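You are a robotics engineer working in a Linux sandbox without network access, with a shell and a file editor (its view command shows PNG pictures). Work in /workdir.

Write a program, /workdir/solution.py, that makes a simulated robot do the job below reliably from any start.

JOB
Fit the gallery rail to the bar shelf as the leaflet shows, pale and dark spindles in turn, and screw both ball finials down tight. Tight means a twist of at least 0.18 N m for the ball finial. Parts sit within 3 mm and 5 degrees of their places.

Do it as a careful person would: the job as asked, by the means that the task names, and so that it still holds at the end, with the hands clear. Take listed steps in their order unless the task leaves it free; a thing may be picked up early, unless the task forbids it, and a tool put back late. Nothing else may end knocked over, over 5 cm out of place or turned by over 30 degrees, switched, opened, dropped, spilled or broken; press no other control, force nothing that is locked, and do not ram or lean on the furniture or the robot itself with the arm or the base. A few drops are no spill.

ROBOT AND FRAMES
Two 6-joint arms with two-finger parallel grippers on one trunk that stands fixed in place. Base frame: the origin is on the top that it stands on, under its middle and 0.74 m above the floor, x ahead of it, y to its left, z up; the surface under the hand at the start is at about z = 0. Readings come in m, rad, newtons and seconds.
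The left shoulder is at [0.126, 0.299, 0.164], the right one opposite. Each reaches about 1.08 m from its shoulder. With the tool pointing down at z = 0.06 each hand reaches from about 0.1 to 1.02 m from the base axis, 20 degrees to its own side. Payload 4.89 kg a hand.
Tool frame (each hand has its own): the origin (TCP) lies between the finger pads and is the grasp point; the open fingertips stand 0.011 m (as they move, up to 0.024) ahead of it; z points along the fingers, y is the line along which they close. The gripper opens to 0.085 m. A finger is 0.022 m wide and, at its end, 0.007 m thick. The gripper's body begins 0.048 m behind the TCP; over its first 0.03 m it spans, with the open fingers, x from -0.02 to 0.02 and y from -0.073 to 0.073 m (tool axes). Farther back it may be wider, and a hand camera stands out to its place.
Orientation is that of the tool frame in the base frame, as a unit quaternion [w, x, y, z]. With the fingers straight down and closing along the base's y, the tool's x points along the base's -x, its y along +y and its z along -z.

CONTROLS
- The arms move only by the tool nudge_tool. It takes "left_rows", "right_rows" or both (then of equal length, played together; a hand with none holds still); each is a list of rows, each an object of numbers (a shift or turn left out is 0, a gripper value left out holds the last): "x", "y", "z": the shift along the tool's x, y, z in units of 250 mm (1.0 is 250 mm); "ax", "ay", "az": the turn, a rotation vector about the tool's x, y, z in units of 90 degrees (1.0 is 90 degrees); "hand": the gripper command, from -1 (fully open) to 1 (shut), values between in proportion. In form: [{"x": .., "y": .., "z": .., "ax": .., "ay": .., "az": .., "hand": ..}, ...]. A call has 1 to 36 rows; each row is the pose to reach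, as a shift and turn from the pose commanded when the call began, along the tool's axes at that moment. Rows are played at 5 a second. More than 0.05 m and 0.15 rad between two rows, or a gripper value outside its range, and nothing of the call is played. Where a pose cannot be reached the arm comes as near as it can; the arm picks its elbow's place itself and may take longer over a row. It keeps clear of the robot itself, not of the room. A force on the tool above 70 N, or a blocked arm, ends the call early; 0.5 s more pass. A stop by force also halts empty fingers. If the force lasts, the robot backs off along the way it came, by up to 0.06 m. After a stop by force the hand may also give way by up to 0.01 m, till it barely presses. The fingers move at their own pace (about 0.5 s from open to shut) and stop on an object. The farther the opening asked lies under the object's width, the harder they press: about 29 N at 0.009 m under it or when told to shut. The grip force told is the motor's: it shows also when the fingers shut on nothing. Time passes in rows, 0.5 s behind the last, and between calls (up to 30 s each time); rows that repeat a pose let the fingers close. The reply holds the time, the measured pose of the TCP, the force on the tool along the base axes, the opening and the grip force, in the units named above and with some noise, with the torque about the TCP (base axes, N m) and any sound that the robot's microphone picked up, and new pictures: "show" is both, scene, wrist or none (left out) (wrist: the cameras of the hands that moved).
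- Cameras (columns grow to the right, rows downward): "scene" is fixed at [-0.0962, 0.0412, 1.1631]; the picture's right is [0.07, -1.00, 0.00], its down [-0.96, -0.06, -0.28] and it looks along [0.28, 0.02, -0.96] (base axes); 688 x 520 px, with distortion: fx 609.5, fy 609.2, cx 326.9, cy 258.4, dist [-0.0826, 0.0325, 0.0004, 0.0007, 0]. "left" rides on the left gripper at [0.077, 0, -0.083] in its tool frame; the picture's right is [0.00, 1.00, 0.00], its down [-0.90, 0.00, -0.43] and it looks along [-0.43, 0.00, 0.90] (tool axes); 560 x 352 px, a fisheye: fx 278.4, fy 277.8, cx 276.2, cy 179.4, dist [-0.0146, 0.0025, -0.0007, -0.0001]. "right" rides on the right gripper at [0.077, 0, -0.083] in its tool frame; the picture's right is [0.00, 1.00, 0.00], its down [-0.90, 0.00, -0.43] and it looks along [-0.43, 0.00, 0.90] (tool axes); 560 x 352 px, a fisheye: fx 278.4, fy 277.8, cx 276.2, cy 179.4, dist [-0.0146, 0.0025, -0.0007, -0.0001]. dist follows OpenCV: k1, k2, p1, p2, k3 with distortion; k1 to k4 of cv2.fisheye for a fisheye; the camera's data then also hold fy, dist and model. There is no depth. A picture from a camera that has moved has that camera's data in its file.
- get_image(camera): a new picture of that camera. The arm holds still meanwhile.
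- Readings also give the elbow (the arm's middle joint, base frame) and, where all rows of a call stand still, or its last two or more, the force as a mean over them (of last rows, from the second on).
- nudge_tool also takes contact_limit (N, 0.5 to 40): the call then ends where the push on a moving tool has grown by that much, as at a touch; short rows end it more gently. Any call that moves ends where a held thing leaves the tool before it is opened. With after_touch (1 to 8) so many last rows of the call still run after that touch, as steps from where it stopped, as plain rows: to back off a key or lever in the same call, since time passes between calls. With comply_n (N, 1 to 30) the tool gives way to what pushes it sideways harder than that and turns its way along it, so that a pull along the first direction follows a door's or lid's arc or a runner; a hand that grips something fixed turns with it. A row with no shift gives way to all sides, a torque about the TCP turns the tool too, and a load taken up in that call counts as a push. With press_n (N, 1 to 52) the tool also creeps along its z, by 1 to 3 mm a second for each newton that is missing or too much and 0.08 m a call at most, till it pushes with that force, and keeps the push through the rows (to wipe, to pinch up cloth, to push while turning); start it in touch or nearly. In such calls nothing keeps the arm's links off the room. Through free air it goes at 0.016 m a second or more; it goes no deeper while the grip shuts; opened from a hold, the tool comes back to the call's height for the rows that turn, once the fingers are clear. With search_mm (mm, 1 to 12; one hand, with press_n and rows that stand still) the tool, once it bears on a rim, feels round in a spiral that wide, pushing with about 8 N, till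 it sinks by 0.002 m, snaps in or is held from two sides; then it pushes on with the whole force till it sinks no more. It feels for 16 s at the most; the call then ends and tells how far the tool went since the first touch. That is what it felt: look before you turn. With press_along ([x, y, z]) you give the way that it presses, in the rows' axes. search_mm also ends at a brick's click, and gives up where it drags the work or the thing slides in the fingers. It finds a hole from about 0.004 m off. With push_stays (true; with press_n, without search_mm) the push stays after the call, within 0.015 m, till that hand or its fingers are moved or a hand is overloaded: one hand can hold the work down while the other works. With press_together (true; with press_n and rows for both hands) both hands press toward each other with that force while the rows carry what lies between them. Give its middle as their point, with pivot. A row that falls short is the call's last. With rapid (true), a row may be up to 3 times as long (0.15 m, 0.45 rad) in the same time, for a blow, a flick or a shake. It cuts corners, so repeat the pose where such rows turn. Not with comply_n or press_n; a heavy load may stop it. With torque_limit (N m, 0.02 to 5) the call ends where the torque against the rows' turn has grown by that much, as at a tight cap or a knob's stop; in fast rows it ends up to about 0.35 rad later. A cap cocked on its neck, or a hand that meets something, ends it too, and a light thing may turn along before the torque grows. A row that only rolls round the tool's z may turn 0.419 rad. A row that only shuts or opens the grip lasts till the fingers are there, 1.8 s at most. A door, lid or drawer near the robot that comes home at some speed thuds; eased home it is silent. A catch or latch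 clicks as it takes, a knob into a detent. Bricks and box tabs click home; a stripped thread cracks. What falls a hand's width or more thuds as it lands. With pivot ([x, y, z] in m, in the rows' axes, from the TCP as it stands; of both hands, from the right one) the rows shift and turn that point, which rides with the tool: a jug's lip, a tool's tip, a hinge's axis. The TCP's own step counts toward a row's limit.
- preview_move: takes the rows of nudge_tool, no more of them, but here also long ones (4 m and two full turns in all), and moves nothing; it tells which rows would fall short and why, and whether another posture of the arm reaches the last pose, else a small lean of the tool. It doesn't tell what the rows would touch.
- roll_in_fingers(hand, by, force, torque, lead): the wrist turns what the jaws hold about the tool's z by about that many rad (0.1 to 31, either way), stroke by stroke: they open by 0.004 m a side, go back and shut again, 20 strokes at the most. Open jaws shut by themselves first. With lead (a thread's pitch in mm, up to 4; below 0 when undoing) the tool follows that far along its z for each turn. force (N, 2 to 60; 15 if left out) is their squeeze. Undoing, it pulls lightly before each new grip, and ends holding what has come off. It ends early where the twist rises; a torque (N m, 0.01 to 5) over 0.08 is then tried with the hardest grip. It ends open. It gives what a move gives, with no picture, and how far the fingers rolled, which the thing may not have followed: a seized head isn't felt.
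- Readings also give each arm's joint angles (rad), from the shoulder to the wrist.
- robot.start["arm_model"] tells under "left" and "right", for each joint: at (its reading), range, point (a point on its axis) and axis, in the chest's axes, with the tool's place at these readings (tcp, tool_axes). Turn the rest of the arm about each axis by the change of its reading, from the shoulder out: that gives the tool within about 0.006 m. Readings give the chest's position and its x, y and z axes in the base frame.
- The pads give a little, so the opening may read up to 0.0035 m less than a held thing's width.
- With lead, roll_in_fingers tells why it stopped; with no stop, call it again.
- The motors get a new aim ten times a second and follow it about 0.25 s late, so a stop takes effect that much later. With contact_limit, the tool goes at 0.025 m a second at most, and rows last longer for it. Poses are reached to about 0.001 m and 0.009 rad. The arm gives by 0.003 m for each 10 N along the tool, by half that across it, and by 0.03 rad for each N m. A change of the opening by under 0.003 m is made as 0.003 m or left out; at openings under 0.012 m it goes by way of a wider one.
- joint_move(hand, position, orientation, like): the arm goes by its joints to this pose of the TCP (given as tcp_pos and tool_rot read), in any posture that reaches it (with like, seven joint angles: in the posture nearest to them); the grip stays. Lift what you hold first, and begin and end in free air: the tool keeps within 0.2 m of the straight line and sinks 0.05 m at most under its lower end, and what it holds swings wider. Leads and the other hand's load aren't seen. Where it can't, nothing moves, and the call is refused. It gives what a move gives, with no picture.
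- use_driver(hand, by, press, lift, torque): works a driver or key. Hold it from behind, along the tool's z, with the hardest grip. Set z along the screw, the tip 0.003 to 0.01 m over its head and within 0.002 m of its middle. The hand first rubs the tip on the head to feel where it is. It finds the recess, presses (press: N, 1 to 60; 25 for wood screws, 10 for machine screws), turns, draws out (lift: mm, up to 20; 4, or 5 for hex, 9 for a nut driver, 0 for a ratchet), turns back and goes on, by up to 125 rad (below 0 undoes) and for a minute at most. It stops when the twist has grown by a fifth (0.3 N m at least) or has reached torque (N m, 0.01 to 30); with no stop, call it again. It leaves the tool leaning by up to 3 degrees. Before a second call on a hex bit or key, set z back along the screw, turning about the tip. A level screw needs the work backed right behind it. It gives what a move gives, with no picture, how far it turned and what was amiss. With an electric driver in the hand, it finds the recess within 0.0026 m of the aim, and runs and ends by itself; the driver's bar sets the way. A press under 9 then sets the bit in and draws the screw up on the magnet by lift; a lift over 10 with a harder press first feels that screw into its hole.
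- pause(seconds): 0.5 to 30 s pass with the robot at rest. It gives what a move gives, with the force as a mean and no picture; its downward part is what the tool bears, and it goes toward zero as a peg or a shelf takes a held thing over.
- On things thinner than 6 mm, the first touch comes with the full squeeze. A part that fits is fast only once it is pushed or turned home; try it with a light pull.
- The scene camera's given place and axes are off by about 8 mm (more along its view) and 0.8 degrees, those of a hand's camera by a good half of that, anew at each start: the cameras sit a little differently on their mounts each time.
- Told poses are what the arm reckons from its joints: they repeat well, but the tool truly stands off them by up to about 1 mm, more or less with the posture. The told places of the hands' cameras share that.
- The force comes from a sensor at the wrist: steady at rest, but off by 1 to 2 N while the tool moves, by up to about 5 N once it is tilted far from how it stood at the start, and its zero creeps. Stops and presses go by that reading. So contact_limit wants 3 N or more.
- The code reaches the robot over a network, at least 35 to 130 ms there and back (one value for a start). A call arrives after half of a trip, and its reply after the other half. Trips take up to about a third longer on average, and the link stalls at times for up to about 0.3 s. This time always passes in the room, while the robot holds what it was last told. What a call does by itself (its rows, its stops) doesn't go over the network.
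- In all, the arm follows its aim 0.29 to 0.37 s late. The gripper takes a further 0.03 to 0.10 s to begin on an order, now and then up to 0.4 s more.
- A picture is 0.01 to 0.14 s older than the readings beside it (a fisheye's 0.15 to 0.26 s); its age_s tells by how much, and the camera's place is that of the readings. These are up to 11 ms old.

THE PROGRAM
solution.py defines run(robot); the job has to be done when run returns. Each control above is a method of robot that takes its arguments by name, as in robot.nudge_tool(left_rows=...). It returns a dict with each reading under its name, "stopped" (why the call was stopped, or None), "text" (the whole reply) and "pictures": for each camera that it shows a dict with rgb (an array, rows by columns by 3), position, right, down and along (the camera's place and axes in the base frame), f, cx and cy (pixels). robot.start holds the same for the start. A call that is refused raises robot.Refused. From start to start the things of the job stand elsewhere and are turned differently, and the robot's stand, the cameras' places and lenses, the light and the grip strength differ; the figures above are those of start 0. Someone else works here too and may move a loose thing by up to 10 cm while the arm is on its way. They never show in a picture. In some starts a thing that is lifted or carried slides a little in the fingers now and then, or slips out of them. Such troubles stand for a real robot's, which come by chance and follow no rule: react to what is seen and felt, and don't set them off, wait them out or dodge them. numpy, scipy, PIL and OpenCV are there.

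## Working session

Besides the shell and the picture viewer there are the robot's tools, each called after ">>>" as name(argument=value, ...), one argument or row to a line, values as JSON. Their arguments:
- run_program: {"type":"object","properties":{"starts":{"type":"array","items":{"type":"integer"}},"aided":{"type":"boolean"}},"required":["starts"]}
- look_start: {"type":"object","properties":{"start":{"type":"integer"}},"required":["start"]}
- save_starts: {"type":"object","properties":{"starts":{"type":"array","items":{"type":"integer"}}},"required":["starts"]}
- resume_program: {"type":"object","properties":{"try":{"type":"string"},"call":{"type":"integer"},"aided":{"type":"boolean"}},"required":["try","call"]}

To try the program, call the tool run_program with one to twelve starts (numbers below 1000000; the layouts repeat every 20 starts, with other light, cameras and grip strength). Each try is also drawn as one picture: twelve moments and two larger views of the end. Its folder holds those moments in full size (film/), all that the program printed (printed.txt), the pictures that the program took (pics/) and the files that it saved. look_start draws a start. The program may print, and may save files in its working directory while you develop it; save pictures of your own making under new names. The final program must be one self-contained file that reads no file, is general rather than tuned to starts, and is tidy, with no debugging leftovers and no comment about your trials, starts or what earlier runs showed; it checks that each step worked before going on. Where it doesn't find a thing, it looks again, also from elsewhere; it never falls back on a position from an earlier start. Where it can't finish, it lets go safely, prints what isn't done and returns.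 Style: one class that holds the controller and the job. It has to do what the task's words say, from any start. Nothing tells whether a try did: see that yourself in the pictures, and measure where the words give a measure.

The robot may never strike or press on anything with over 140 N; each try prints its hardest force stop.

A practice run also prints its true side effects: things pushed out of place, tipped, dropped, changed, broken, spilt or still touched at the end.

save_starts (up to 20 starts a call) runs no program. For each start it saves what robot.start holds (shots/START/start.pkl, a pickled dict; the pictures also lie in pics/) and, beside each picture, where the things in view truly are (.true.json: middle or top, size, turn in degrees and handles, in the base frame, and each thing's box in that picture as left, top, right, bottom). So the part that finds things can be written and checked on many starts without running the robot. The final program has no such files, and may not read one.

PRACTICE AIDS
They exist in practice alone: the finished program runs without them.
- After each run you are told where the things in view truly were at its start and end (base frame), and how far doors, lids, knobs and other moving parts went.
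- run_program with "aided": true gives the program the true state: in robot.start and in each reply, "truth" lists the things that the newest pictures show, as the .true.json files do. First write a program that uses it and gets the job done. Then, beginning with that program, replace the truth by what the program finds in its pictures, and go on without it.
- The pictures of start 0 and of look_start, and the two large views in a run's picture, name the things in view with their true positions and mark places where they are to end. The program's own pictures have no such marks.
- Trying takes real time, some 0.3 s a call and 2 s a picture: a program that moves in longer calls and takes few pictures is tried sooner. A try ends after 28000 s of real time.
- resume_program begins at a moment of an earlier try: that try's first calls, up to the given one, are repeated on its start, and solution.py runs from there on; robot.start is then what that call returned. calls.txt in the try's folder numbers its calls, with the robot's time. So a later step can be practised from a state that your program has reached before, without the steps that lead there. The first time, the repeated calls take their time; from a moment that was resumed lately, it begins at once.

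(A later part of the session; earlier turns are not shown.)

>>> run_program(
  starts=[717,617,601,503,506,8,513,15,600,602],
  aided=true,
)

```text
start 717: the program ran to its end; ended at 1261 s after 508 calls; force stops 0; side effects: gr spindle1 on the floor; picture: runs/044_start717/film.png
truly, at the start (base frame, m): bar shelf middle [0.225, 0.047, 0.06], turned -89.0 degrees; pale spindle middle [0.24, 0.44, 0.053], turned -90.0 degrees; dark spindle middle [0.3, 0.44, 0.053], turned -90.0 degrees; pale spindle middle [0.24, 0.39, 0.053], turned -90.0 degrees; dark spindle middle [0.3, 0.39, 0.053], turned -90.0 degrees; pale spindle middle [0.24, 0.34, 0.053], turned -90.0 degrees; dark spindle middle [0.3, 0.34, 0.053], turned -90.0 degrees; pale spindle middle [0.24, 0.29, 0.053], turned -90.0 degrees; end post middle [0.327, -0.193, 0.039], turned 103.0 degrees; end post middle [0.367, -0.275, 0.011], turned -90.0 degrees; hand rail middle [0.435, 0.338, 0.02], turned -109.0 degrees; ball finial middle [0.24, -0.164, 0.016], turned 90.0 degrees; ball finial middle [0.274, -0.367, 0.013], turned -119.0 degrees; gallery rail leaflet middle [0.548, -0.309, 0.133], turned -88.0 degrees; rail rest middle [0.416, 0.319, 0.007], turned -95.0 degrees; spindle block middle [0.27, 0.365, 0.011], turned -90.0 degrees
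truly, at the end (base frame, m): bar shelf middle [0.225, 0.047, 0.06], turned -89.0 degrees; pale spindle middle [0.169, 0.172, 0.066], turned -90.0 degrees; pale spindle middle [0.17, 0.089, 0.066], turned -15.0 degrees; dark spindle middle [0.17, 0.046, 0.066], turned -75.0 degrees; pale spindle middle [0.17, 0.005, 0.066], turned -135.0 degrees; dark spindle middle [0.171, -0.037, 0.066], turned 136.0 degrees; pale spindle middle [0.172, -0.079, 0.066], turned 32.0 degrees; end post middle [0.172, -0.121, 0.064], turned 139.0 degrees; end post middle [0.167, 0.215, 0.064], turned -77.0 degrees; hand rail middle [0.17, 0.046, 0.108], turned -89.0 degrees; ball finial middle [0.24, -0.164, 0.016], turned 90.0 degrees; ball finial middle [0.274, -0.367, 0.013], turned -119.0 degrees
Setback with the hand rail: the rail sits askew in the fingers.
Setback with the hand rail: the shelf could not be measured.
Setback with the hand rail: the shelf could not be measured.
Setback with the hand rail: the shelf could not be measured.
Setback with the hand rail: the shelf could not be measured.
Setback with the hand rail: the shelf could not be measured.
Setback with the hand rail: the shelf could not be measured.
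Setback with the hand rail: the shelf could not be measured.
Setback with the hand rail: the shelf could not be measured.
Setback with the hand rail: the shelf could not be measured.
Setback with the hand rail: the shelf could not be measured.
Setback with the hand rail: the shelf could not be measured.
Setback with the hand rail: the shelf could not be measured.
Setback with the hand rail: the shelf could not be measured.
Setback with the hand rail: the shelf could not be measured.
Setback with the hand rail: the shelf could not be measured.
Setback with the hand rail: the shelf could not be measured.
Setback with the hand rail: the shelf could not be measured.
Setback with the hand rail: the shelf could not be measured.
Setback with the hand rail: the shelf could not be measured.
Stopped: the shelf could not be measured. Not done: hand rail, ball finial, ball finial.

start 617: the program ran to its end; ended at 1700 s after 501 calls; force stops 0; side effects: none; picture: runs/044_start617/film.png
truly, at the start (base frame, m): bar shelf middle [0.225, 0.047, 0.06], turned -89.0 degrees; pale spindle middle [0.24, 0.44, 0.053], turned -90.0 degrees; dark spindle middle [0.3, 0.44, 0.053], turned -90.0 degrees; pale spindle middle [0.24, 0.39, 0.053], turned -90.0 degrees; dark spindle middle [0.3, 0.39, 0.053], turned -90.0 degrees; pale spindle middle [0.24, 0.34, 0.053], turned -90.0 degrees; dark spindle middle [0.3, 0.34, 0.053], turned -90.0 degrees; pale spindle middle [0.24, 0.29, 0.053], turned -90.0 degrees; end post middle [0.327, -0.193, 0.039], turned 103.0 degrees; end post middle [0.367, -0.275, 0.011], turned -90.0 degrees; hand rail middle [0.435, 0.338, 0.02], turned -109.0 degrees; ball finial middle [0.24, -0.164, 0.016], turned 90.0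 degrees; ball finial middle [0.274, -0.367, 0.013], turned -119.0 degrees; gallery rail leaflet middle [0.548, -0.309, 0.133], turned -88.0 degrees; rail rest middle [0.416, 0.319, 0.007], turned -95.0 degrees; net curtain middle [0.591, 0.629, 0.67], its own corners [[0.472, 0.64, 0.17], [0.691, 0.635, 0.163], [0.713, 0.631, 1.163], [0.49, 0.628, 1.17]], 1% lying open
truly, at the end (base frame, m): bar shelf middle [0.223, 0.049, 0.06], turned -90.0 degrees; pale spindle middle [0.168, 0.174, 0.066], turned -90.0 degrees; end post middle [0.169, -0.12, 0.064], turned 147.0 degrees; end post middle [0.167, 0.216, 0.064], turned -105.0 degrees; hand rail middle [0.168, 0.049, 0.101], turned -90.0 degrees; ball finial middle [0.167, 0.216, 0.125], turned 137.0 degrees; ball finial middle [0.169, -0.12, 0.125], turned 3.0 degrees
Setback with the hand rail: the rail sits askew in the fingers.
Setback with the ball finial: the left arm was stopped on its way: stopped in row 4 (left hand): the held thing left the tool; the commanded pose is now the measured one.
A ball finial is down and tight at 0.22 N m.
A ball finial is down and tight at 0.22 N m.

start 601: the program ran to its end; ended at 1467 s after 442 calls; force stops 0; side effects: none; picture: runs/044_start601/film.png
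truly, at the start (base frame, m): bar shelf middle [0.221, 0.035, 0.06], turned -91.0 degrees; pale spindle middle [0.24, 0.44, 0.053], turned -90.0 degrees; dark spindle middle [0.3, 0.44, 0.053], turned -90.0 degrees; pale spindle middle [0.24, 0.39, 0.053], turned -90.0 degrees; dark spindle middle [0.3, 0.39, 0.053], turned -90.0 degrees; pale spindle middle [0.24, 0.34, 0.053], turned -90.0 degrees; dark spindle middle [0.3, 0.34, 0.053], turned -90.0 degrees; pale spindle middle [0.24, 0.29, 0.053], turned -90.0 degrees; end post middle [0.326, -0.253, 0.039], turned 171.0 degrees; end post middle [0.223, -0.191, 0.039], turned -77.0 degrees; hand rail middle [0.426, 0.419, 0.015], turned 81.0 degrees; ball finial middle [0.276, -0.198, 0.022], turned -133.0 degrees; ball finial middle [0.266, -0.366, 0.013], turned -108.0 degrees; rail rest middle [0.394, 0.368, 0.007], turned -88.0 degrees; gallery rail leaflet middle [0.566, -0.35, 0.133], turned -89.0 degrees; spindle block middle [0.27, 0.365, 0.011], turned -90.0 degrees
truly, at the end (base frame, m): bar shelf middle [0.219, 0.034, 0.06], turned -91.0 degrees; pale spindle middle [0.167, 0.161, 0.066], turned -90.0 degrees; dark spindle middle [0.166, 0.119, 0.066], turned -77.0 degrees; pale spindle middle [0.165, 0.077, 0.066], turned -14.0 degrees; dark spindle middle [0.164, 0.035, 0.066], turned 120.0 degrees; pale spindle middle [0.163, -0.007, 0.066], turned -60.0 degrees; dark spindle middle [0.162, -0.049, 0.066], turned 150.0 degrees; pale spindle middle [0.161, -0.091, 0.066], turned 30.0 degrees; end post middle [0.167, 0.204, 0.064], turned -127.0 degrees; end post middle [0.16, -0.132, 0.064], turned -70.0 degrees; hand rail middle [0.164, 0.035, 0.101], turned -91.0 degrees; ball finial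 middle [0.16, -0.133, 0.125], turned -110.0 degrees; ball finial middle [0.168, 0.203, 0.125], turned -178.0 degrees
A ball finial is down and tight at 0.27 N m.
A ball finial is down and tight at 0.27 N m.

start 503: the program ran to its end; ended at 1593 s after 454 calls; force stops 0; side effects: none; picture: runs/044_start503/film.png
truly, at the start (base frame, m): bar shelf middle [0.211, 0.082, 0.06], turned -94.0 degrees; pale spindle middle [0.19, 0.49, 0.053], turned -90.0 degrees; dark spindle middle [0.25, 0.49, 0.053], turned -90.0 degrees; pale spindle middle [0.19, 0.44, 0.053], turned -90.0 degrees; dark spindle middle [0.25, 0.44, 0.053], turned -90.0 degrees; pale spindle middle [0.19, 0.39, 0.053], turned -90.0 degrees; dark spindle middle [0.25, 0.39, 0.053], turned -90.0 degrees; pale spindle middle [0.19, 0.34, 0.053], turned -90.0 degrees; end post middle [0.23, -0.258, 0.039], turned 47.0 degrees; end post middle [0.228, -0.126, 0.036], turned 63.0 degrees; hand rail middle [0.371, 0.391, 0.021], turned -96.0 degrees; ball finial middle [0.17, -0.266, 0.022], turned -159.0 degrees; ball finial middle [0.279, -0.319, 0.013], turned -88.0 degrees; rail rest middle [0.371, 0.391, 0.007], turned -96.0 degrees; spindle block middle [0.22, 0.415, 0.011], turned -90.0 degrees; gallery rail leaflet middle [0.509, -0.282, 0.133], turned -91.0 degrees
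truly, at the end (base frame, m): bar shelf middle [0.208, 0.085, 0.06], turned -95.0 degrees; pale spindle middle [0.164, 0.215, 0.066], turned -105.0 degrees; dark spindle middle [0.16, 0.173, 0.066], turned 60.0 degrees; pale spindle middle [0.157, 0.131, 0.066], turned -30.0 degrees; dark spindle middle [0.153, 0.089, 0.066], turned -150.0 degrees; pale spindle middle [0.15, 0.047, 0.066], turned -15.0 degrees; dark spindle middle [0.146, 0.006, 0.066], turned 90.0 degrees; pale spindle middle [0.143, -0.036, 0.066], turned -15.0 degrees; end post middle [0.14, -0.078, 0.064], turned -38.0 degrees; end post middle [0.167, 0.257, 0.064], turned 4.0 degrees; hand rail middle [0.153, 0.089, 0.101], turned -95.0 degrees; ball finial middle [0.14, -0.078, 0.125], turned 104.0 degrees; ball finial middle [0.167, 0.257, 0.125], turned -166.0 degrees
A ball finial is down and tight at 0.27 N m.
A ball finial is down and tight at 0.27 N m.

start 506: the program ran to its end; ended at 1596 s after 473 calls; force stops 0; side effects: none; picture: runs/044_start506/film.png
truly, at the start (base frame, m): bar shelf middle [0.206, -0.01, 0.06], turned -84.0 degrees; pale spindle middle [0.2, 0.393, 0.053], turned -87.0 degrees; dark spindle middle [0.26, 0.396, 0.053], turned -87.0 degrees; pale spindle middle [0.203, 0.343, 0.053], turned -87.0 degrees; dark spindle middle [0.262, 0.346, 0.053], turned -87.0 degrees; pale spindle middle [0.205, 0.293, 0.053], turned -87.0 degrees; dark spindle middle [0.265, 0.296, 0.053], turned -87.0 degrees; pale spindle middle [0.208, 0.243, 0.053], turned -87.0 degrees; end post middle [0.25, -0.298, 0.039], turned -78.0 degrees; end post middle [0.227, -0.425, 0.012], turned 175.0 degrees; hand rail middle [0.371, 0.364, 0.021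], turned 90.0 degrees; ball finial middle [0.164, -0.26, 0.022], turned 28.0 degrees; ball finial middle [0.217, -0.242, 0.022], turned 125.0 degrees; gallery rail leaflet middle [0.511, -0.275, 0.133], turned -87.0 degrees; rail rest middle [0.363, 0.298, 0.007], turned -86.0 degrees; peg board middle [0.224, -0.303, 0.012], turned -84.0 degrees
truly, at the end (base frame, m): bar shelf middle [0.205, -0.009, 0.06], turned -85.0 degrees; pale spindle middle [0.138, 0.111, 0.066], turned -87.0 degrees; dark spindle middle [0.142, 0.07, 0.066], turned 63.0 degrees; pale spindle middle [0.146, 0.028, 0.066], turned -57.0 degrees; dark spindle middle [0.15, -0.014, 0.066], turned -102.0 degrees; pale spindle middle [0.154, -0.056, 0.066], turned -177.0 degrees; dark spindle middle [0.158, -0.098, 0.066], turned 33.0 degrees; pale spindle middle [0.162, -0.14, 0.066], turned 48.0 degrees; end post middle [0.166, -0.181, 0.064], turned -19.0 degrees; end post middle [0.134, 0.153, 0.064], turned -75.0 degrees; hand rail middle [0.15, -0.014, 0.101], turned 95.0 degrees; ball finial middle [0.134, 0.153, 0.125], turned 11.0 degrees; ball finial middle [0.166, -0.181, 0.125], turned -85.0 degrees
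A ball finial is down and tight at 0.27 N m.
A ball finial is down and tight at 0.27 N m.

start 8: the program ran to its end; ended at 1393 s after 424 calls; force stops 0; side effects: none; picture: runs/044_start8/film.png
truly, at the start (base frame, m): bar shelf middle [0.215, 0.044, 0.06], turned -103.0 degrees; pale spindle middle [0.24, 0.44, 0.053], turned -90.0 degrees; dark spindle middle [0.3, 0.44, 0.053], turned -90.0 degrees; pale spindle middle [0.24, 0.39, 0.053], turned -90.0 degrees; dark spindle middle [0.3, 0.39, 0.053], turned -90.0 degrees; pale spindle middle [0.24, 0.34, 0.053], turned -90.0 degrees; dark spindle middle [0.3, 0.34, 0.053], turned -90.0 degrees; pale spindle middle [0.24, 0.29, 0.053], turned -90.0 degrees; end post middle [0.232, -0.381, 0.011], turned 1.0 degrees; end post middle [0.32, -0.311, 0.039], turned 83.0 degrees; hand rail middle [0.389, 0.405, 0.021], turned -89.0 degrees; ball finial middle [0.24, -0.225, 0.026], turned -90.0 degrees; ball finial middle [0.367, -0.18, 0.013], turned 78.0 degrees; gallery rail leaflet middle [0.566, -0.291, 0.133], turned -93.0 degrees; rail rest middle [0.389, 0.405, 0.007], turned -89.0 degrees; spindle block middle [0.27, 0.365, 0.011], turned -90.0 degrees
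truly, at the end (base frame, m): bar shelf middle [0.213, 0.045, 0.06], turned -103.0 degrees; pale spindle middle [0.188, 0.18, 0.066], turned -104.0 degrees; dark spindle middle [0.178, 0.14, 0.066], turned -90.0 degrees; pale spindle middle [0.169, 0.098, 0.066], turned -15.0 degrees; dark spindle middle [0.159, 0.058, 0.066], turned -165.0 degrees; pale spindle middle [0.15, 0.017, 0.066], turned -15.0 degrees; dark spindle middle [0.14, -0.024, 0.066], turned 15.0 degrees; pale spindle middle [0.13, -0.065, 0.066], turned -15.0 degrees; end post middle [0.198, 0.221, 0.064], turned -58.0 degrees; end post middle [0.121, -0.105, 0.064], turned -8.0 degrees; hand rail middle [0.159, 0.057, 0.101], turned 77.0 degrees; ball finial middle [0.121, -0.106, 0.125], turned -51.0 degrees; ball finial middle [0.198, 0.221, 0.125], turned -173.0 degrees
A ball finial is down and tight at 0.27 N m.
A ball finial is down and tight at 0.27 N m.

start 513: the program ran to its end; ended at 1870 s after 564 calls; force stops 0; side effects: none; picture: runs/044_start513/film.png
truly, at the start (base frame, m): bar shelf middle [0.227, 0.041, 0.06], turned -92.0 degrees; pale spindle middle [0.24, 0.44, 0.053], turned -90.0 degrees; dark spindle middle [0.3, 0.44, 0.053], turned -90.0 degrees; pale spindle middle [0.24, 0.39, 0.053], turned -90.0 degrees; dark spindle middle [0.3, 0.39, 0.053], turned -90.0 degrees; pale spindle middle [0.24, 0.34, 0.053], turned -90.0 degrees; dark spindle middle [0.3, 0.34, 0.053], turned -90.0 degrees; pale spindle middle [0.24, 0.29, 0.053], turned -90.0 degrees; end post middle [0.307, -0.191, 0.039], turned 45.0 degrees; end post middle [0.313, -0.234, 0.039], turned 96.0 degrees; hand rail middle [0.427, 0.374, 0.021], turned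 -106.0 degrees; ball finial middle [0.253, -0.233, 0.022], turned 104.0 degrees; ball finial middle [0.279, -0.346, 0.013], turned -100.0 degrees; gallery rail leaflet middle [0.564, -0.256, 0.133], turned -92.0 degrees; rail rest middle [0.427, 0.374, 0.007], turned -106.0 degrees; peg board middle [0.269, -0.255, 0.012], turned -90.0 degrees
truly, at the end (base frame, m): bar shelf middle [0.224, 0.047, 0.06], turned -92.0 degrees; pale spindle middle [0.17, 0.091, 0.066], turned 0.0 degrees; dark spindle middle [0.172, 0.133, 0.066], turned -77.0 degrees; pale spindle middle [0.168, 0.006, 0.066], turned -16.0 degrees; dark spindle middle [0.169, 0.049, 0.066], turned -106.0 degrees; pale spindle middle [0.174, 0.175, 0.066], turned 93.0 degrees; dark spindle middle [0.166, -0.035, 0.066], turned -75.0 degrees; pale spindle middle [0.164, -0.077, 0.066], turned 29.0 degrees; end post middle [0.162, -0.119, 0.064], turned 72.0 degrees; end post middle [0.175, 0.217, 0.064], turned 109.0 degrees; hand rail middle [0.169, 0.048, 0.101], turned -92.0 degrees; ball finial middle [0.162, -0.119, 0.125], turned 67.0 degrees; ball finial middle [0.176, 0.217, 0.125], turned -14.0 degrees
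Setback with the pale spindle: the right arm was stopped on its way: stopped in row 21 (right hand): the held thing left the tool; the commanded pose is now the measured one.
A ball finial is down and tight at 0.27 N m.
Setback with the ball finial: the fingers stopped 5 mm short of the ball finial.
Setback with the ball finial: the fingers stopped 5 mm short of the ball finial.
Setback with the ball finial: the fingers stopped 6 mm short of the ball finial.
Setback with the ball finial: the fingers stopped 5 mm short of the ball finial.
Setback with the ball finial: the fingers stopped 4 mm short of the ball finial.
Setback with the ball finial: the left arm was stopped on its way: stopped in row 26 (left hand): the held thing left the tool; the commanded pose is now the measured one.
A ball finial is down and tight at 0.27 N m.

start 15: the program ran to its end; ended at 1444 s after 416 calls; force stops 0; side effects: none; picture: runs/044_start15/film.png
truly, at the start (base frame, m): bar shelf middle [0.201, 0.037, 0.06], turned -83.0 degrees; pale spindle middle [0.203, 0.447, 0.053], turned -87.0 degrees; dark spindle middle [0.263, 0.45, 0.053], turned -87.0 degrees; pale spindle middle [0.206, 0.397, 0.053], turned -87.0 degrees; dark spindle middle [0.266, 0.4, 0.053], turned -87.0 degrees; pale spindle middle [0.208, 0.347, 0.053], turned -87.0 degrees; dark spindle middle [0.268, 0.35, 0.053], turned -87.0 degrees; pale spindle middle [0.211, 0.297, 0.053], turned -87.0 degrees; end post middle [0.254, -0.386, 0.013], turned -25.0 degrees; end post middle [0.113, -0.263, 0.011], turned -91.0 degrees; hand rail middle [0.354, 0.377, 0.021], turned -96.0 degrees; ball finial middle [0.19, -0.225, 0.026], turned -90.0 degrees; ball finial middle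 [0.307, -0.233, 0.017], turned 0.0 degrees; rail rest middle [0.354, 0.377, 0.007], turned -96.0 degrees; gallery rail leaflet middle [0.494, -0.305, 0.133], turned -89.0 degrees; net curtain middle [0.541, 0.629, 0.67], its own corners [[0.422, 0.64, 0.17], [0.641, 0.635, 0.163], [0.663, 0.631, 1.163], [0.44, 0.628, 1.17]], 1% lying open
truly, at the end (base frame, m): bar shelf middle [0.201, 0.036, 0.06], turned -83.0 degrees; pale spindle middle [0.131, 0.155, 0.066], turned -87.0 degrees; dark spindle middle [0.136, 0.113, 0.066], turned -132.0 degrees; pale spindle middle [0.141, 0.071, 0.066], turned 3.0 degrees; dark spindle middle [0.147, 0.03, 0.066], turned 3.0 degrees; pale spindle middle [0.151, -0.012, 0.066], turned -13.0 degrees; dark spindle middle [0.157, -0.053, 0.066], turned -58.0 degrees; pale spindle middle [0.161, -0.096, 0.066], turned 17.0 degrees; end post middle [0.126, 0.196, 0.064], turned 81.0 degrees; end post middle [0.167, -0.137, 0.064], turned 180.0 degrees; hand rail middle [0.146, 0.03, 0.101], turned -83.0 degrees; ball finial middle [0.166, -0.137, 0.125], turned -87.0 degrees; ball finial middle [0.126, 0.196, 0.125], turned 132.0 degrees
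A ball finial is down and tight at 0.27 N m.
A ball finial is down and tight at 0.27 N m.

start 600: the program ran to its end; ended at 1752 s after 493 calls; force stops 0; side effects: none; picture: runs/044_start600/film.png
truly, at the start (base frame, m): bar shelf middle [0.251, 0.053, 0.06], turned -94.0 degrees; pale spindle middle [0.19, 0.49, 0.053], turned -90.0 degrees; dark spindle middle [0.25, 0.49, 0.053], turned -90.0 degrees; pale spindle middle [0.19, 0.44, 0.053], turned -90.0 degrees; dark spindle middle [0.25, 0.44, 0.053], turned -90.0 degrees; pale spindle middle [0.19, 0.39, 0.053], turned -90.0 degrees; dark spindle middle [0.25, 0.39, 0.053], turned -90.0 degrees; pale spindle middle [0.19, 0.34, 0.053], turned -90.0 degrees; end post middle [0.212, -0.265, 0.039], turned 110.0 degrees; end post middle [0.248, -0.212, 0.039], turned -115.0 degrees; hand rail middle [0.387, 0.366, 0.017], turned -100.0 degrees; ball finial middle [0.18, -0.155, 0.022], turned 64.0 degrees; ball finial middle [0.139, -0.274, 0.017], turned -156.0 degrees; rail rest middle [0.348, 0.372, 0.007], turned -82.0 degrees; spindle block middle [0.22, 0.415, 0.011], turned -90.0 degrees; gallery rail leaflet middle [0.507, -0.291, 0.133], turned -87.0 degrees
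truly, at the end (base frame, m): bar shelf middle [0.248, 0.053, 0.06], turned -94.0 degrees; pale spindle middle [0.203, 0.183, 0.066], turned 11.0 degrees; dark spindle middle [0.2, 0.141, 0.066], turned 59.0 degrees; pale spindle middle [0.197, 0.099, 0.066], turned -31.0 degrees; dark spindle middle [0.194, 0.057, 0.066], turned 44.0 degrees; pale spindle middle [0.19, 0.016, 0.066], turned -28.0 degrees; dark spindle middle [0.187, -0.026, 0.066], turned 104.0 degrees; pale spindle middle [0.184, -0.068, 0.066], turned 44.0 degrees; end post middle [0.206, 0.225, 0.064], turned 34.0 degrees; end post middle [0.18, -0.11, 0.064], turned -100.0 degrees; hand rail middle [0.193, 0.057, 0.101], turned -94.0 degrees; ball finial middle [0.206, 0.225, 0.125], turned -67.0 degrees; ball finial middle [0.18, -0.11, 0.125], turned -120.0 degrees
Setback with the pale spindle: the right arm was stopped on its way: stopped in row 10 (right hand): the held thing left the tool; the commanded pose is now the measured one.
A ball finial is down and tight at 0.27 N m.
Setback with the ball finial: the ball finial was not where it had been.
A ball finial is down and tight at 0.27 N m.

start 602: the program ran to its end; ended at 1455 s after 431 calls; force stops 0; side effects: none; picture: runs/044_start602/film.png
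truly, at the start (base frame, m): bar shelf middle [0.182, 0.046, 0.06], turned -93.0 degrees; dark spindle middle [0.269, 0.449, 0.053], turned -93.0 degrees; pale spindle middle [0.206, 0.403, 0.053], turned -93.0 degrees; dark spindle middle [0.266, 0.399, 0.053], turned -93.0 degrees; pale spindle middle [0.203, 0.353, 0.053], turned -93.0 degrees; dark spindle middle [0.263, 0.349, 0.053], turned -93.0 degrees; pale spindle middle [0.2, 0.303, 0.053], turned -93.0 degrees; end post middle [0.317, -0.32, 0.011], turned -98.0 degrees; end post middle [0.147, -0.319, 0.03], turned -116.0 degrees; hand rail middle [0.354, 0.383, 0.021], turned -90.0 degrees; ball finial middle [0.147, -0.173, 0.013], turned 118.0 degrees; ball finial middle [0.243, -0.174, 0.017], turned 107.0 degrees; rail rest middle [0.354, 0.383, 0.007], turned -90.0 degrees; gallery rail leaflet middle [0.508, -0.335, 0.133], turned -94.0 degrees; spindle block middle [0.235, 0.376, 0.011], turned -93.0 degrees
truly, at the end (base frame, m): bar shelf middle [0.18, 0.048, 0.06], turned -93.0 degrees; pale spindle middle [0.131, 0.176, 0.066], turned -93.0 degrees; dark spindle middle [0.129, 0.134, 0.066], turned -139.0 degrees; pale spindle middle [0.126, 0.093, 0.066], turned -4.0 degrees; dark spindle middle [0.125, 0.051, 0.066], turned 11.0 degrees; pale spindle middle [0.123, 0.008, 0.066], turned -49.0 degrees; dark spindle middle [0.121, -0.033, 0.066], turned 176.0 degrees; pale spindle middle [0.119, -0.075, 0.066], turned -4.0 degrees; end post middle [0.133, 0.218, 0.064], turned -49.0 degrees; end post middle [0.117, -0.118, 0.064], turned -88.0 degrees; hand rail middle [0.125, 0.051, 0.101], turned -93.0 degrees; ball finial middle [0.132, 0.218, 0.125], turned -177.0 degrees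; ball finial middle [0.117, -0.117, 0.125], turned 48.0 degrees
A ball finial is down and tight at 0.27 N m.
Setback with the ball finial: the fingers stopped 9 mm short of the ball finial.
A ball finial is down and tight at 0.27 N m.
```

```bash
cd /workdir; grep -n "STEP dark" runs/044_start717/log.txt | tail -2; awk -F'[][ ]' '$2>=215 && $2<=385' runs/044_start717/log.txt | cut -c1-170 | grep -v " hop " | head -90
```

```text
92:[168 489 #48] STEP dark spindle -0.0 1
110:[191 546 #54] STEP dark spindle -0.084 1
[217 609 #60] shelf 1.0 [-0.  1.  0.] -0.12
[217 609 #60]   seat pale spindle 0.126 0.76 0
[217 609 #60]   seat pale spindle 0.042 0.72 0
[217 609 #60]   seat pale spindle -0.042 0.61 0
[217 609 #60]   seat pale spindle -0.126 0.45 0
[217 609 #60]   seat dark spindle 0.084 0.58 0
[217 609 #60]   seat dark spindle -0.0 0.55 0
[217 609 #60]   seat dark spindle -0.084 0.49 0
[217 609 #60] STEP end post 0.168 1
[225 634 #63]   found end post [ 327.7 -193.    39.8] t0 m0.89 err[ 0.7 -0.   0.8] tilt 0
[225 634 #63] move left lean -0 open 40 cost 0.0/0.1 to seat [ 171.7 -121.4   64.7] t0
[227 639 #64]   still 0.85
[229 643 #64]   gripped 0.0223 [ 0.4 -0.2  0.9] [ 0.5 -0.8 -0. ]
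[232 648 #65] shelf 0.97 [ 0.3 -0.5 -0.4] 0.19
[233 649 #65]   lined up [  0.2   0.3 106.5] 0.2
[234 652 #65]   sank [ 0.6  0.  74.6] [0.2 0.1 1. ]
[235 671 #65]   felt [ 0.2 -0.7  0.3] [ 0.  -0.3  0.7] ['the left tool went since the first touch: [-0.0006, -0.0008, -0.0001]', 'head pan, tilt: [0.047, 1.107]']
[235 671 #65]   sank [ 0.2 -0.7  0.3] [ 0.  -0.3  0.7]
[239 678 #66] shelf 0.99 [0.6 0.5 0. ] -0.16
[239 678 #66]   seat pale spindle 0.126 0.68 0
[239 678 #66]   seat pale spindle 0.042 0.41 0
[239 678 #66]   seat pale spindle -0.042 0.23 0
[239 678 #66]   seat pale spindle -0.126 0.0 0
[245 690 #69]   closer 0.62
[245 690 #69]   seat dark spindle 0.084 0.56 0
[245 690 #69]   seat dark spindle -0.0 0.5 0
[245 690 #69]   seat dark spindle -0.084 0.0 0
[251 705 #72]   closer 0.59
[251 705 #72]   seat end post 0.168 0.73 0
[251 705 #72] STEP end post -0.168 1
[257 722 #75]   found end post [ 367.8 -275.    11.8] t89 m0.79 err[ 0.8 -0.   0.8] tilt 90
[257 722 #75] move left lean -55 open 40 cost 0.9/3.4 to bench [440.  40.  30.] t0
[260 738 #76]   still 0.89
[262 743 #76]   gripped 0.0232 [ 1.9 -1.2 -0.4] [ 0.1  0.7 -0.2]
[266 757 #76]   set down [-0.1  0.7  0.4] [-2.   3.8  1.9]
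[268 760 #76] STEP end post -0.168 2
[276 788 #79]   found end post [438.5  39.8  31.3] t0 m0.86 
[276 788 #79] move right lean -0 open 40 cost 0.0/0.1 to seat [168.8 214.6  64.3] t0
[278 793 #80]   still 0.39
[280 798 #80]   gripped 0.022 [-1.5  0.1  0.2] [-0.  -1.1 -1.1]
[283 804 #81] shelf 0.98 [-0.8 -0.9  0.4] 0.09
[284 805 #81]   lined up [  0.3  -0.1 106.8] 0.3
[285 808 #81]   sank [-0.3 -0.3 74.8] [-0.8  0.1  0.3]
[286 815 #81]   felt [-0.2  0.1  0.8] [-1.  -0.3  0.5] ['the right tool went since the first touch: [0.0001, 0.0005, -0.074]', 'head pan, tilt: [0.047, 1.107]']
[286 815 #81]   sank [-0.2  0.1  0.8] [-1.  -0.3  0.5]
[290 823 #82] shelf 0.99 [-0.1  1.   0. ] -0.08
[290 823 #82]   seat pale spindle 0.126 0.0 0
[296 835 #85]   closer 0.77
[296 835 #85]   seat pale spindle 0.042 0.67 0
[296 835 #85]   seat pale spindle -0.042 0.68 0
[296 835 #85]   seat pale spindle -0.126 0.51 0
[296 835 #85]   seat dark spindle 0.084 0.0 0
[302 850 #88]   closer 0.57
[302 850 #88]   seat dark spindle -0.0 0.58 0
[302 850 #88]   seat dark spindle -0.084 0.51 0
[302 850 #88]   seat end post -0.168 0.52 0
[302 850 #88] STEP hand rail -0.0 1
[308 863 #91]   found hand rail [437.2 336.3  20.3] t3 m0.88 err[ 2.2 -1.7  0.3] tilt 25
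[308 863 #91] move right lean -0 open 42 cost 0.1/0.3 to seat [169.9  46.6 101.7] t0
[310 868 #92]   still 0.81
[312 873 #92]   gripped 0.0273 [-1.7 -0.2 -0.2] [ 0.4 -0.2  0.2]
[313 875 #92] SETBACK the rail sits askew in the fingers
[313 875 #92] STEP hand rail -0.0 2
[317 885 #92]   set down [ 0.1 -0.3  4.8] [-1.9  0.1 -0.2]
[325 898 #95]   found hand rail [556.5 249.8   8. ] t0 m1.00 err[-0.5 -1.2  1. ] tilt 0
[325 898 #95] move right lean -0 open 42 cost 0.0/0.3 to seat [169.9  46.6 101.7] t0
[327 903 #96]   still 0.64
[329 908 #96]   gripped 0.0241 [-1.4  0.3 -0.1] [-0.5  0.4  0.3]
[332 915 #97] shelf 0.98 [-0.6 -0.   0. ] -0.01
[332 915 #97]   rail in hand [-0.   0.1 -0.1 -0.6 -0.1  0.3] 0.92
[333 916 #97]   lined up [-0.2  0.2 39.7] 0.3
[334 920 #97]   sank [ 0.  -0.1 13.6] [-1.4  0.8 -1. ]
[335 924 #97] NOTE heard: thud, thud
[335 924 #97]   felt [ 0.3 -0.7 -7.8] [-1.1  2.3  0.2] ['the right tool went since the first touch: [0.0, 0.0017, -0.0187]', 'head pan, tilt: [0.047, 1.107]', 'heard: thu
[336 924 #98]   rail in hand [-2.8  0.4  0.8  6.3  0.5  0.1] 0.45
[340 933 #99] shelf 0.38 [0.6 0.1 0. ] -0.03
[340 933 #99] shelf 0.11 [ 4.8 -7.4  0. ] 2.38
[342 935 #100] shelf 0.58 [-1.1 -1.6  0. ] 0.62
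[342 935 #100] shelf 0.21 [  0.7 -19.2   0. ] -0.4
[344 937 #101] shelf 0.6 [-5.1 -1.7  0. ] 1.6
[344 937 #101] shelf 0.37 [10.4 -1.5  0. ] -0.45
[344 937 #101] SETBACK the shelf could not be measured
[344 937 #101] STEP hand rail -0.0 3
[347 945 #102] shelf 0.42 [-0.1 -1.   0. ] 0.03
[349 951 #103] shelf 0.39 [0.8 0.1 0. ] -0.01
[349 951 #103] shelf 0.13 [ 5. -7.  0.] 2.29
[351 953 #104] shelf 0.6 [-1.3 -1.7  0. ] 0.64
[351 953 #104] shelf 0.21 [  0.5 -19.1   0. ] -0.41
[353 955 #105] shelf 0.62 [-4.9 -2.1  0. ] 1.64
[353 955 #105] shelf 0.36 [10.4 -1.7  0. ] -0.42
```

```bash
cd /workdir/dev; python t.py 044_start717 85 86 87 96 97 98 99 100 101; sed -n '333,339p' ../runs/044_start717/allcalls.txt | grep -v get_image | sed 's/nudge_tool right//; s/.press_along.: \[[^]]*\]//' | cut -c1-420; cat ../src/30_shelf.py
```

```text
333 916.2  3 {} [169.2  47.1 160.6] [-1.6  0.6 -1.1] [ -6. -23.   3.] 0.0241 [ 60.9   2.4 115.8 117.8  90.6 -30. ] None ['head pan, tilt: [0.047, 1.107]']
334 920.1  21 {'contact_limit': 5} [169.4  46.8 134.5] [-1.4  0.8 -1. ] [ -5. -21.   1.] 0.0241 [ 60.8   4.3 118.2 122.2  90.5 -30.1] stopped in row 16 (right hand): the force on the tool changed by as much as was asked; the commanded pose now lies on the row's line, as far along as the tool got ['head pan, tilt: [0.047, 1.107]']
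335 924.2  5 {'press_n': 10, 'search_mm': 2, } [169.7  48.3 113. ] [-1.1  2.3  0.2] [-28. -17.   4.] 0.0235 [ 62.    8.3 116.3 120.1  92.7 -28.9] stopped in row 5 (right hand): it sank and bears again, or is held from two sides; the commanded pose is now the measured one ['the right tool went since the first touch: [0.0, 0.0017, -0.0187]', 'head pan, tilt: [0.047, 1.107]', 'heard: thud, thud']
337 925.6  1 {} [169.7  48.3 113.1] [-1.3  0.4 -0.4] [ -4. -18.   4.] 0.0339 [ 62.    8.3 116.3 120.1  92.7 -28.9] None ['head pan, tilt: [0.047, 1.107]']
338 927.4  5 {} [169.5  48.  163.8] [-1.2  0.1 -0.6] [ -1. -17.   2.] 0.0339 [ 62.    4.5 112.1 112.2  92.7 -29. ] None ['head pan, tilt: [0.047, 1.107]']
339 933.0  24 {} [265.5  51.3 126.8] [-1.7 -3.1  1.1] [ 32. -24. -37.] 0.0847 [38.3 24.5 95.2 79.5 63.5 28.5] None ['head pan, tilt: [0.047, 1.107]']

    # ------------------------------------------------------------ the shelf

    @staticmethod
    def on_shelf(shelf, along, across=0.0, up=0.0):
        """A point given from the middle hole: along the row, across it toward the shelf's body, and up."""
        return shelf.place + np.stack(np.broadcast_arrays(along, across, up), -1) @ shelf.axes.T

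    def shelf_body(self):
        return part_at(SHELF, self.on_shelf(self.shelf, 0, SHELF.half[1] - HOLE_INSET, -SHELF.half[2]), self.shelf.axes)

    def seated(self, seat):
        return part_at(seat.kind, self.on_shelf(self.shelf, seat.along, 0, seat.up), self.shelf.axes)

    def spot_shelf(self, view):
        """The shelf is the row of seven holes that has a broad field of the same wood on one side."""
        best = None
        spots = dark_spots(view, level_grid((0.0, 0.5), (-0.32, 0.42), SHELF_TOP, 0.001), 0.008)
        for (middle, along), side in product(rows_of_holes(spots, 7), (1, -1)):
            shelf = Item(place=middle, axes=frame(Z, side * along))
            wood = np.median(patches(view, self.on_shelf(shelf, (np.arange(6) - 2.5) * PITCH))[0], 0)
            field, seen = patches(view, self.on_shelf(shelf, *np.mgrid[-0.17:0.171:0.02, 0.02:0.121:0.02]))
            alike = np.mean(np.abs(np.log((field[seen] + 10) / (wood + 10))).max(-1) < 0.25)
            if alike > (best[0] if best else 0.7):
                best = (alike, shelf)

    def calibrate(self, hand, views, shelf):
        """Fits the camera's mount and the shelf's pose together to the holes in these views. Tells how well."""
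        rim = np.tile(ring(1, 16), (7, 1))
        holes = np.repeat((np.arange(7) - 3) * PITCH, 16)[:, None] * X
        offset, axes = self.told_mount[hand]

        def mount(p):
            return offset + p[:3], axes @ turn(p[3:6])

        def outline(p, view):
            turned = turn(p[9] * Z) @ shelf.axes
            points = shelf.place + p[6:9] + (holes + (HOLE_RADIUS + p[10]) * rim) @ turned.T
            return self.mount_view(view, mount(p)), points, rim @ turned.T, 1.0

        spread = np.array([0.004] * 3 + [0.01] * 3 + [0.01, 0.01, 0.001, 0.03, 0.0005])
        # The holes are first paired by their middles, which works from farther off than their rims do.
        pairs = []
        for view in views:
            grid = self.on_shelf(shelf, *np.mgrid[-0.15:0.15:0.001, -0.025:0.025:0.001])
            spots = dark_spots(self.mount_view(view, self.told_mount[hand]), grid, 0.008)
            number = np.round((spots - shelf.place) @ shelf.axes[:, 0] / PITCH).astype(int)
            pairs.append((np.clip(number + 3, 0, 6), project(view, spots)))

        def misses(scaled):
            outlines = (outline(scaled * spread, view) for view in views)
            return np.concatenate([(project(view, points.reshape(7, -1, 3).mean(1))[numbers] - pixels).ravel()
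                                   for (view, points, *_), (numbers, pixels) in zip(outlines, pairs)] + [scaled])

        rough = least_squares(misses, np.zeros(len(spread)), loss='soft_l1').x * spread
        p, share = fit_outline(views, outline, spread, (2, 1.5, 1.5), darker_inside, rough)
        self.mount[hand] = mount(p)
        shelf.place, shelf.axes = shelf.place + p[6:9], turn(p[9] * Z) @ shelf.axes
        between = self.on_shelf(shelf, *np.mgrid[-0.15:0.151:0.01, 0.015:0.061:0.015])
        colours = [rgb[seen] for rgb, seen in (patches(self.mount_view(view), between) for view in views)]
        self.wood[hand] = np.median(np.vstack(colours), 0)
        self.note('calibrated', hand, share, p * 1000, shelf.place)
        return share

    def get_to_know_shelf(self, hand):
        """Finds the empty shelf, and learns from it where this hand's camera sits and how it sees the wood."""
        s = SIDE[hand]
        for x, y in ((0.24, 0.05), (0.3, 0.12), (0.2, -0.03), (0.36, 0.03)):
            views = self.look(hand, np.array([x - 0.03, y, SHELF_TOP]), np.array([x, y, 0.42]), [X, -X])
            shelf = views and self.spot_shelf(views[0])
            if shelf:
                for eye, down in (([0.03, 0, 0.21], X), ([0.06, -0.08 * s, 0.21], s * Y),
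                                  ([0.14, 0, 0.2], -X), ([0.04, 0.1 * s, 0.21], -s * Y)):
                    views += self.look(hand, shelf.place, shelf.place + eye, [down])
                if len(views) > 3 and self.calibrate(hand, views, shelf) > 0.85:
                    self.shelf, self.shelf_level[hand] = shelf, shelf.place[2]
                    return
        raise Setback('the shelf was not found')

    def capped(self):
        return any(seat.filled for seat in self.seats if seat.kind is RAIL)

    def fit_shelf(self, views, guess, hidden_by=()):
        """Measures the shelf anew by its top's edges and the row of holes, from a guess. Tells whether they fit."""
        long, short = np.arange(-0.18, 0.181, 0.008), np.arange(-0.01, 0.121, 0.005)
        edges = [(long, -HOLE_INSET, Y), (long, 2 * SHELF.half[1] - HOLE_INSET, -Y),
                 (-SHELF.half[0], short, X), (SHELF.half[0], short, -X)]
        edges = [(np.column_stack(np.broadcast_arrays(along, across, 0)), inward) for along, across, inward in edges]
        rim = np.tile(ring(1, 16), (7, 1))
        holes = np.repeat(np.arange(-3, 4) * PITCH, 16)[:, None] * X + (HOLE_RADIUS - 0.0003) * rim
        points = np.vstack([line for line, _ in edges] + [holes + RAIL_TOP * self.capped() * Z])
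        toward_wood = np.vstack([np.tile(inward, (len(line), 1)) for line, inward in edges] + [rim])
        level = np.append(guess.place[:2], self.shelf_level[views[0].hand])

        def placed(p):
            return Item(place=level + np.append(p[:2], 0), axes=turn(p[2] * Z) @ guess.axes)

        before, self.shelf = self.shelf, placed(np.zeros(3))
        weights, at = {}, self.on_shelf(self.shelf, *points.T)
        for view in views:
            # Where a side of the shelf shows as a narrow strip, its lower edge would be taken for the upper one.
            sight, distance = unit(at - view.eye), np.linalg.norm(at - view.eye, axis=1)
            side = (sight * (toward_wood @ guess.axes.T)).sum(1) * 2 * SHELF.half[2] / distance
            weights[view] = (side < 0) | (side * view.focus[0] > 12) | (np.arange(len(at)) >= len(at) - len(holes))
            for part in self.known()[1:] + list(hidden_by):
                top = part.middle[2] + lowest(part.kind, -part.axes)
                weights[view] &= (inside_part(part, view.eye, sight) < -0.003) | (at[:, 2] > top - 0.002)

        def outline(p, view):
            return view, self.on_shelf(placed(p), *points.T), toward_wood @ placed(p).axes.T, weights[view]

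        p, share = fit_outline(views, outline, np.array([0.005, 0.005, 0.03]), (6, 3, 1.5, 1.5), darker_inside)
        self.shelf = placed(p) if share > 0.65 else before
        self.note('shelf', round(share, 2), (placed(p).place - before.place) * 1000, round(p[2] / DEG, 2))
        return share > 0.65

    def spot_moved_shelf(self, views):
        """The shelf's rough pose by its outline alone, turned as little as may be from how it stood."""
        body = self.shelf_body()
        grid = level_grid((-0.25, 0.25), (-0.35, 0.35), 0, 0.003) + body.middle + SHELF.half[2] * Z
        yaws = turn_of(body.axes)[2] + np.arange(-40, 41, 1.5) * DEG
        _, place, axes = best_patch(self.agreed(views, 'wood', grid)[0], grid, outlined(SHELF.half), yaws)
        return Item(place=place - (SHELF.half[1] - HOLE_INSET) * axes[:, 1], axes=axes)

    def measure_shelf(self, hand, along=0.0):
        """Pictures the shelf from over its body, so that what stands on it shows against the bench behind."""
        for across, up in ((0.1, 0.2), (0.05, 0.32), (0.14, 0.28)):
            views = self.look(hand, self.on_shelf(self.shelf, along, 0, 0.03),
                              self.on_shelf(self.shelf, along / 2, across, up), [X, -X])
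            if views and (self.fit_shelf(views, self.shelf) or self.fit_shelf(views, self.spot_moved_shelf(views))):
                return views
        raise Setback('the shelf could not be measured')

    def match_at(self, seat, views):
        """How well the pictures show a seat's part in its seat. A finial may still stand proud: that is noted."""
        part, matches = self.seated(seat), {}
        for proud in np.arange(-0.002, 0.0081, 0.001) if seat.kind is FINIAL else (0,):
            raised = part_at(part.kind, part.middle + proud * Z, part.axes)
            matches[proud] = match(raised, [evidence(view, raised, 0.006, 0.001, self.known(seat)) for view in views])
        seat.proud = max(matches, key=matches.get)
        return matches[seat.proud]

    def check_seats(self, hand, seat):
        """Looks whether this seat holds its part, and whether the spindles that stand free are still there."""
        views = self.measure_shelf(hand, seat.along)
        for other in self.seats:
            if other is seat or (other.filled and not self.capped() and other.kind in (PALE, DARK)):
                found = self.match_at(other, views)
                self.note('  seat', other.kind.name, round(other.along, 3), round(found, 2), other.proud)
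                if found < (0.4 if other is seat else 0.1):
                    closer = self.look_round(hand, self.seated(other).middle, 0.18, 3, other)
                    found = self.match_at(other, closer + views) - 0.2
                    self.note('  closer', round(found + 0.2, 2))
                other.filled = found > 0.1
                other.done = other.filled and (other.done or other.kind is not FINIAL)
```

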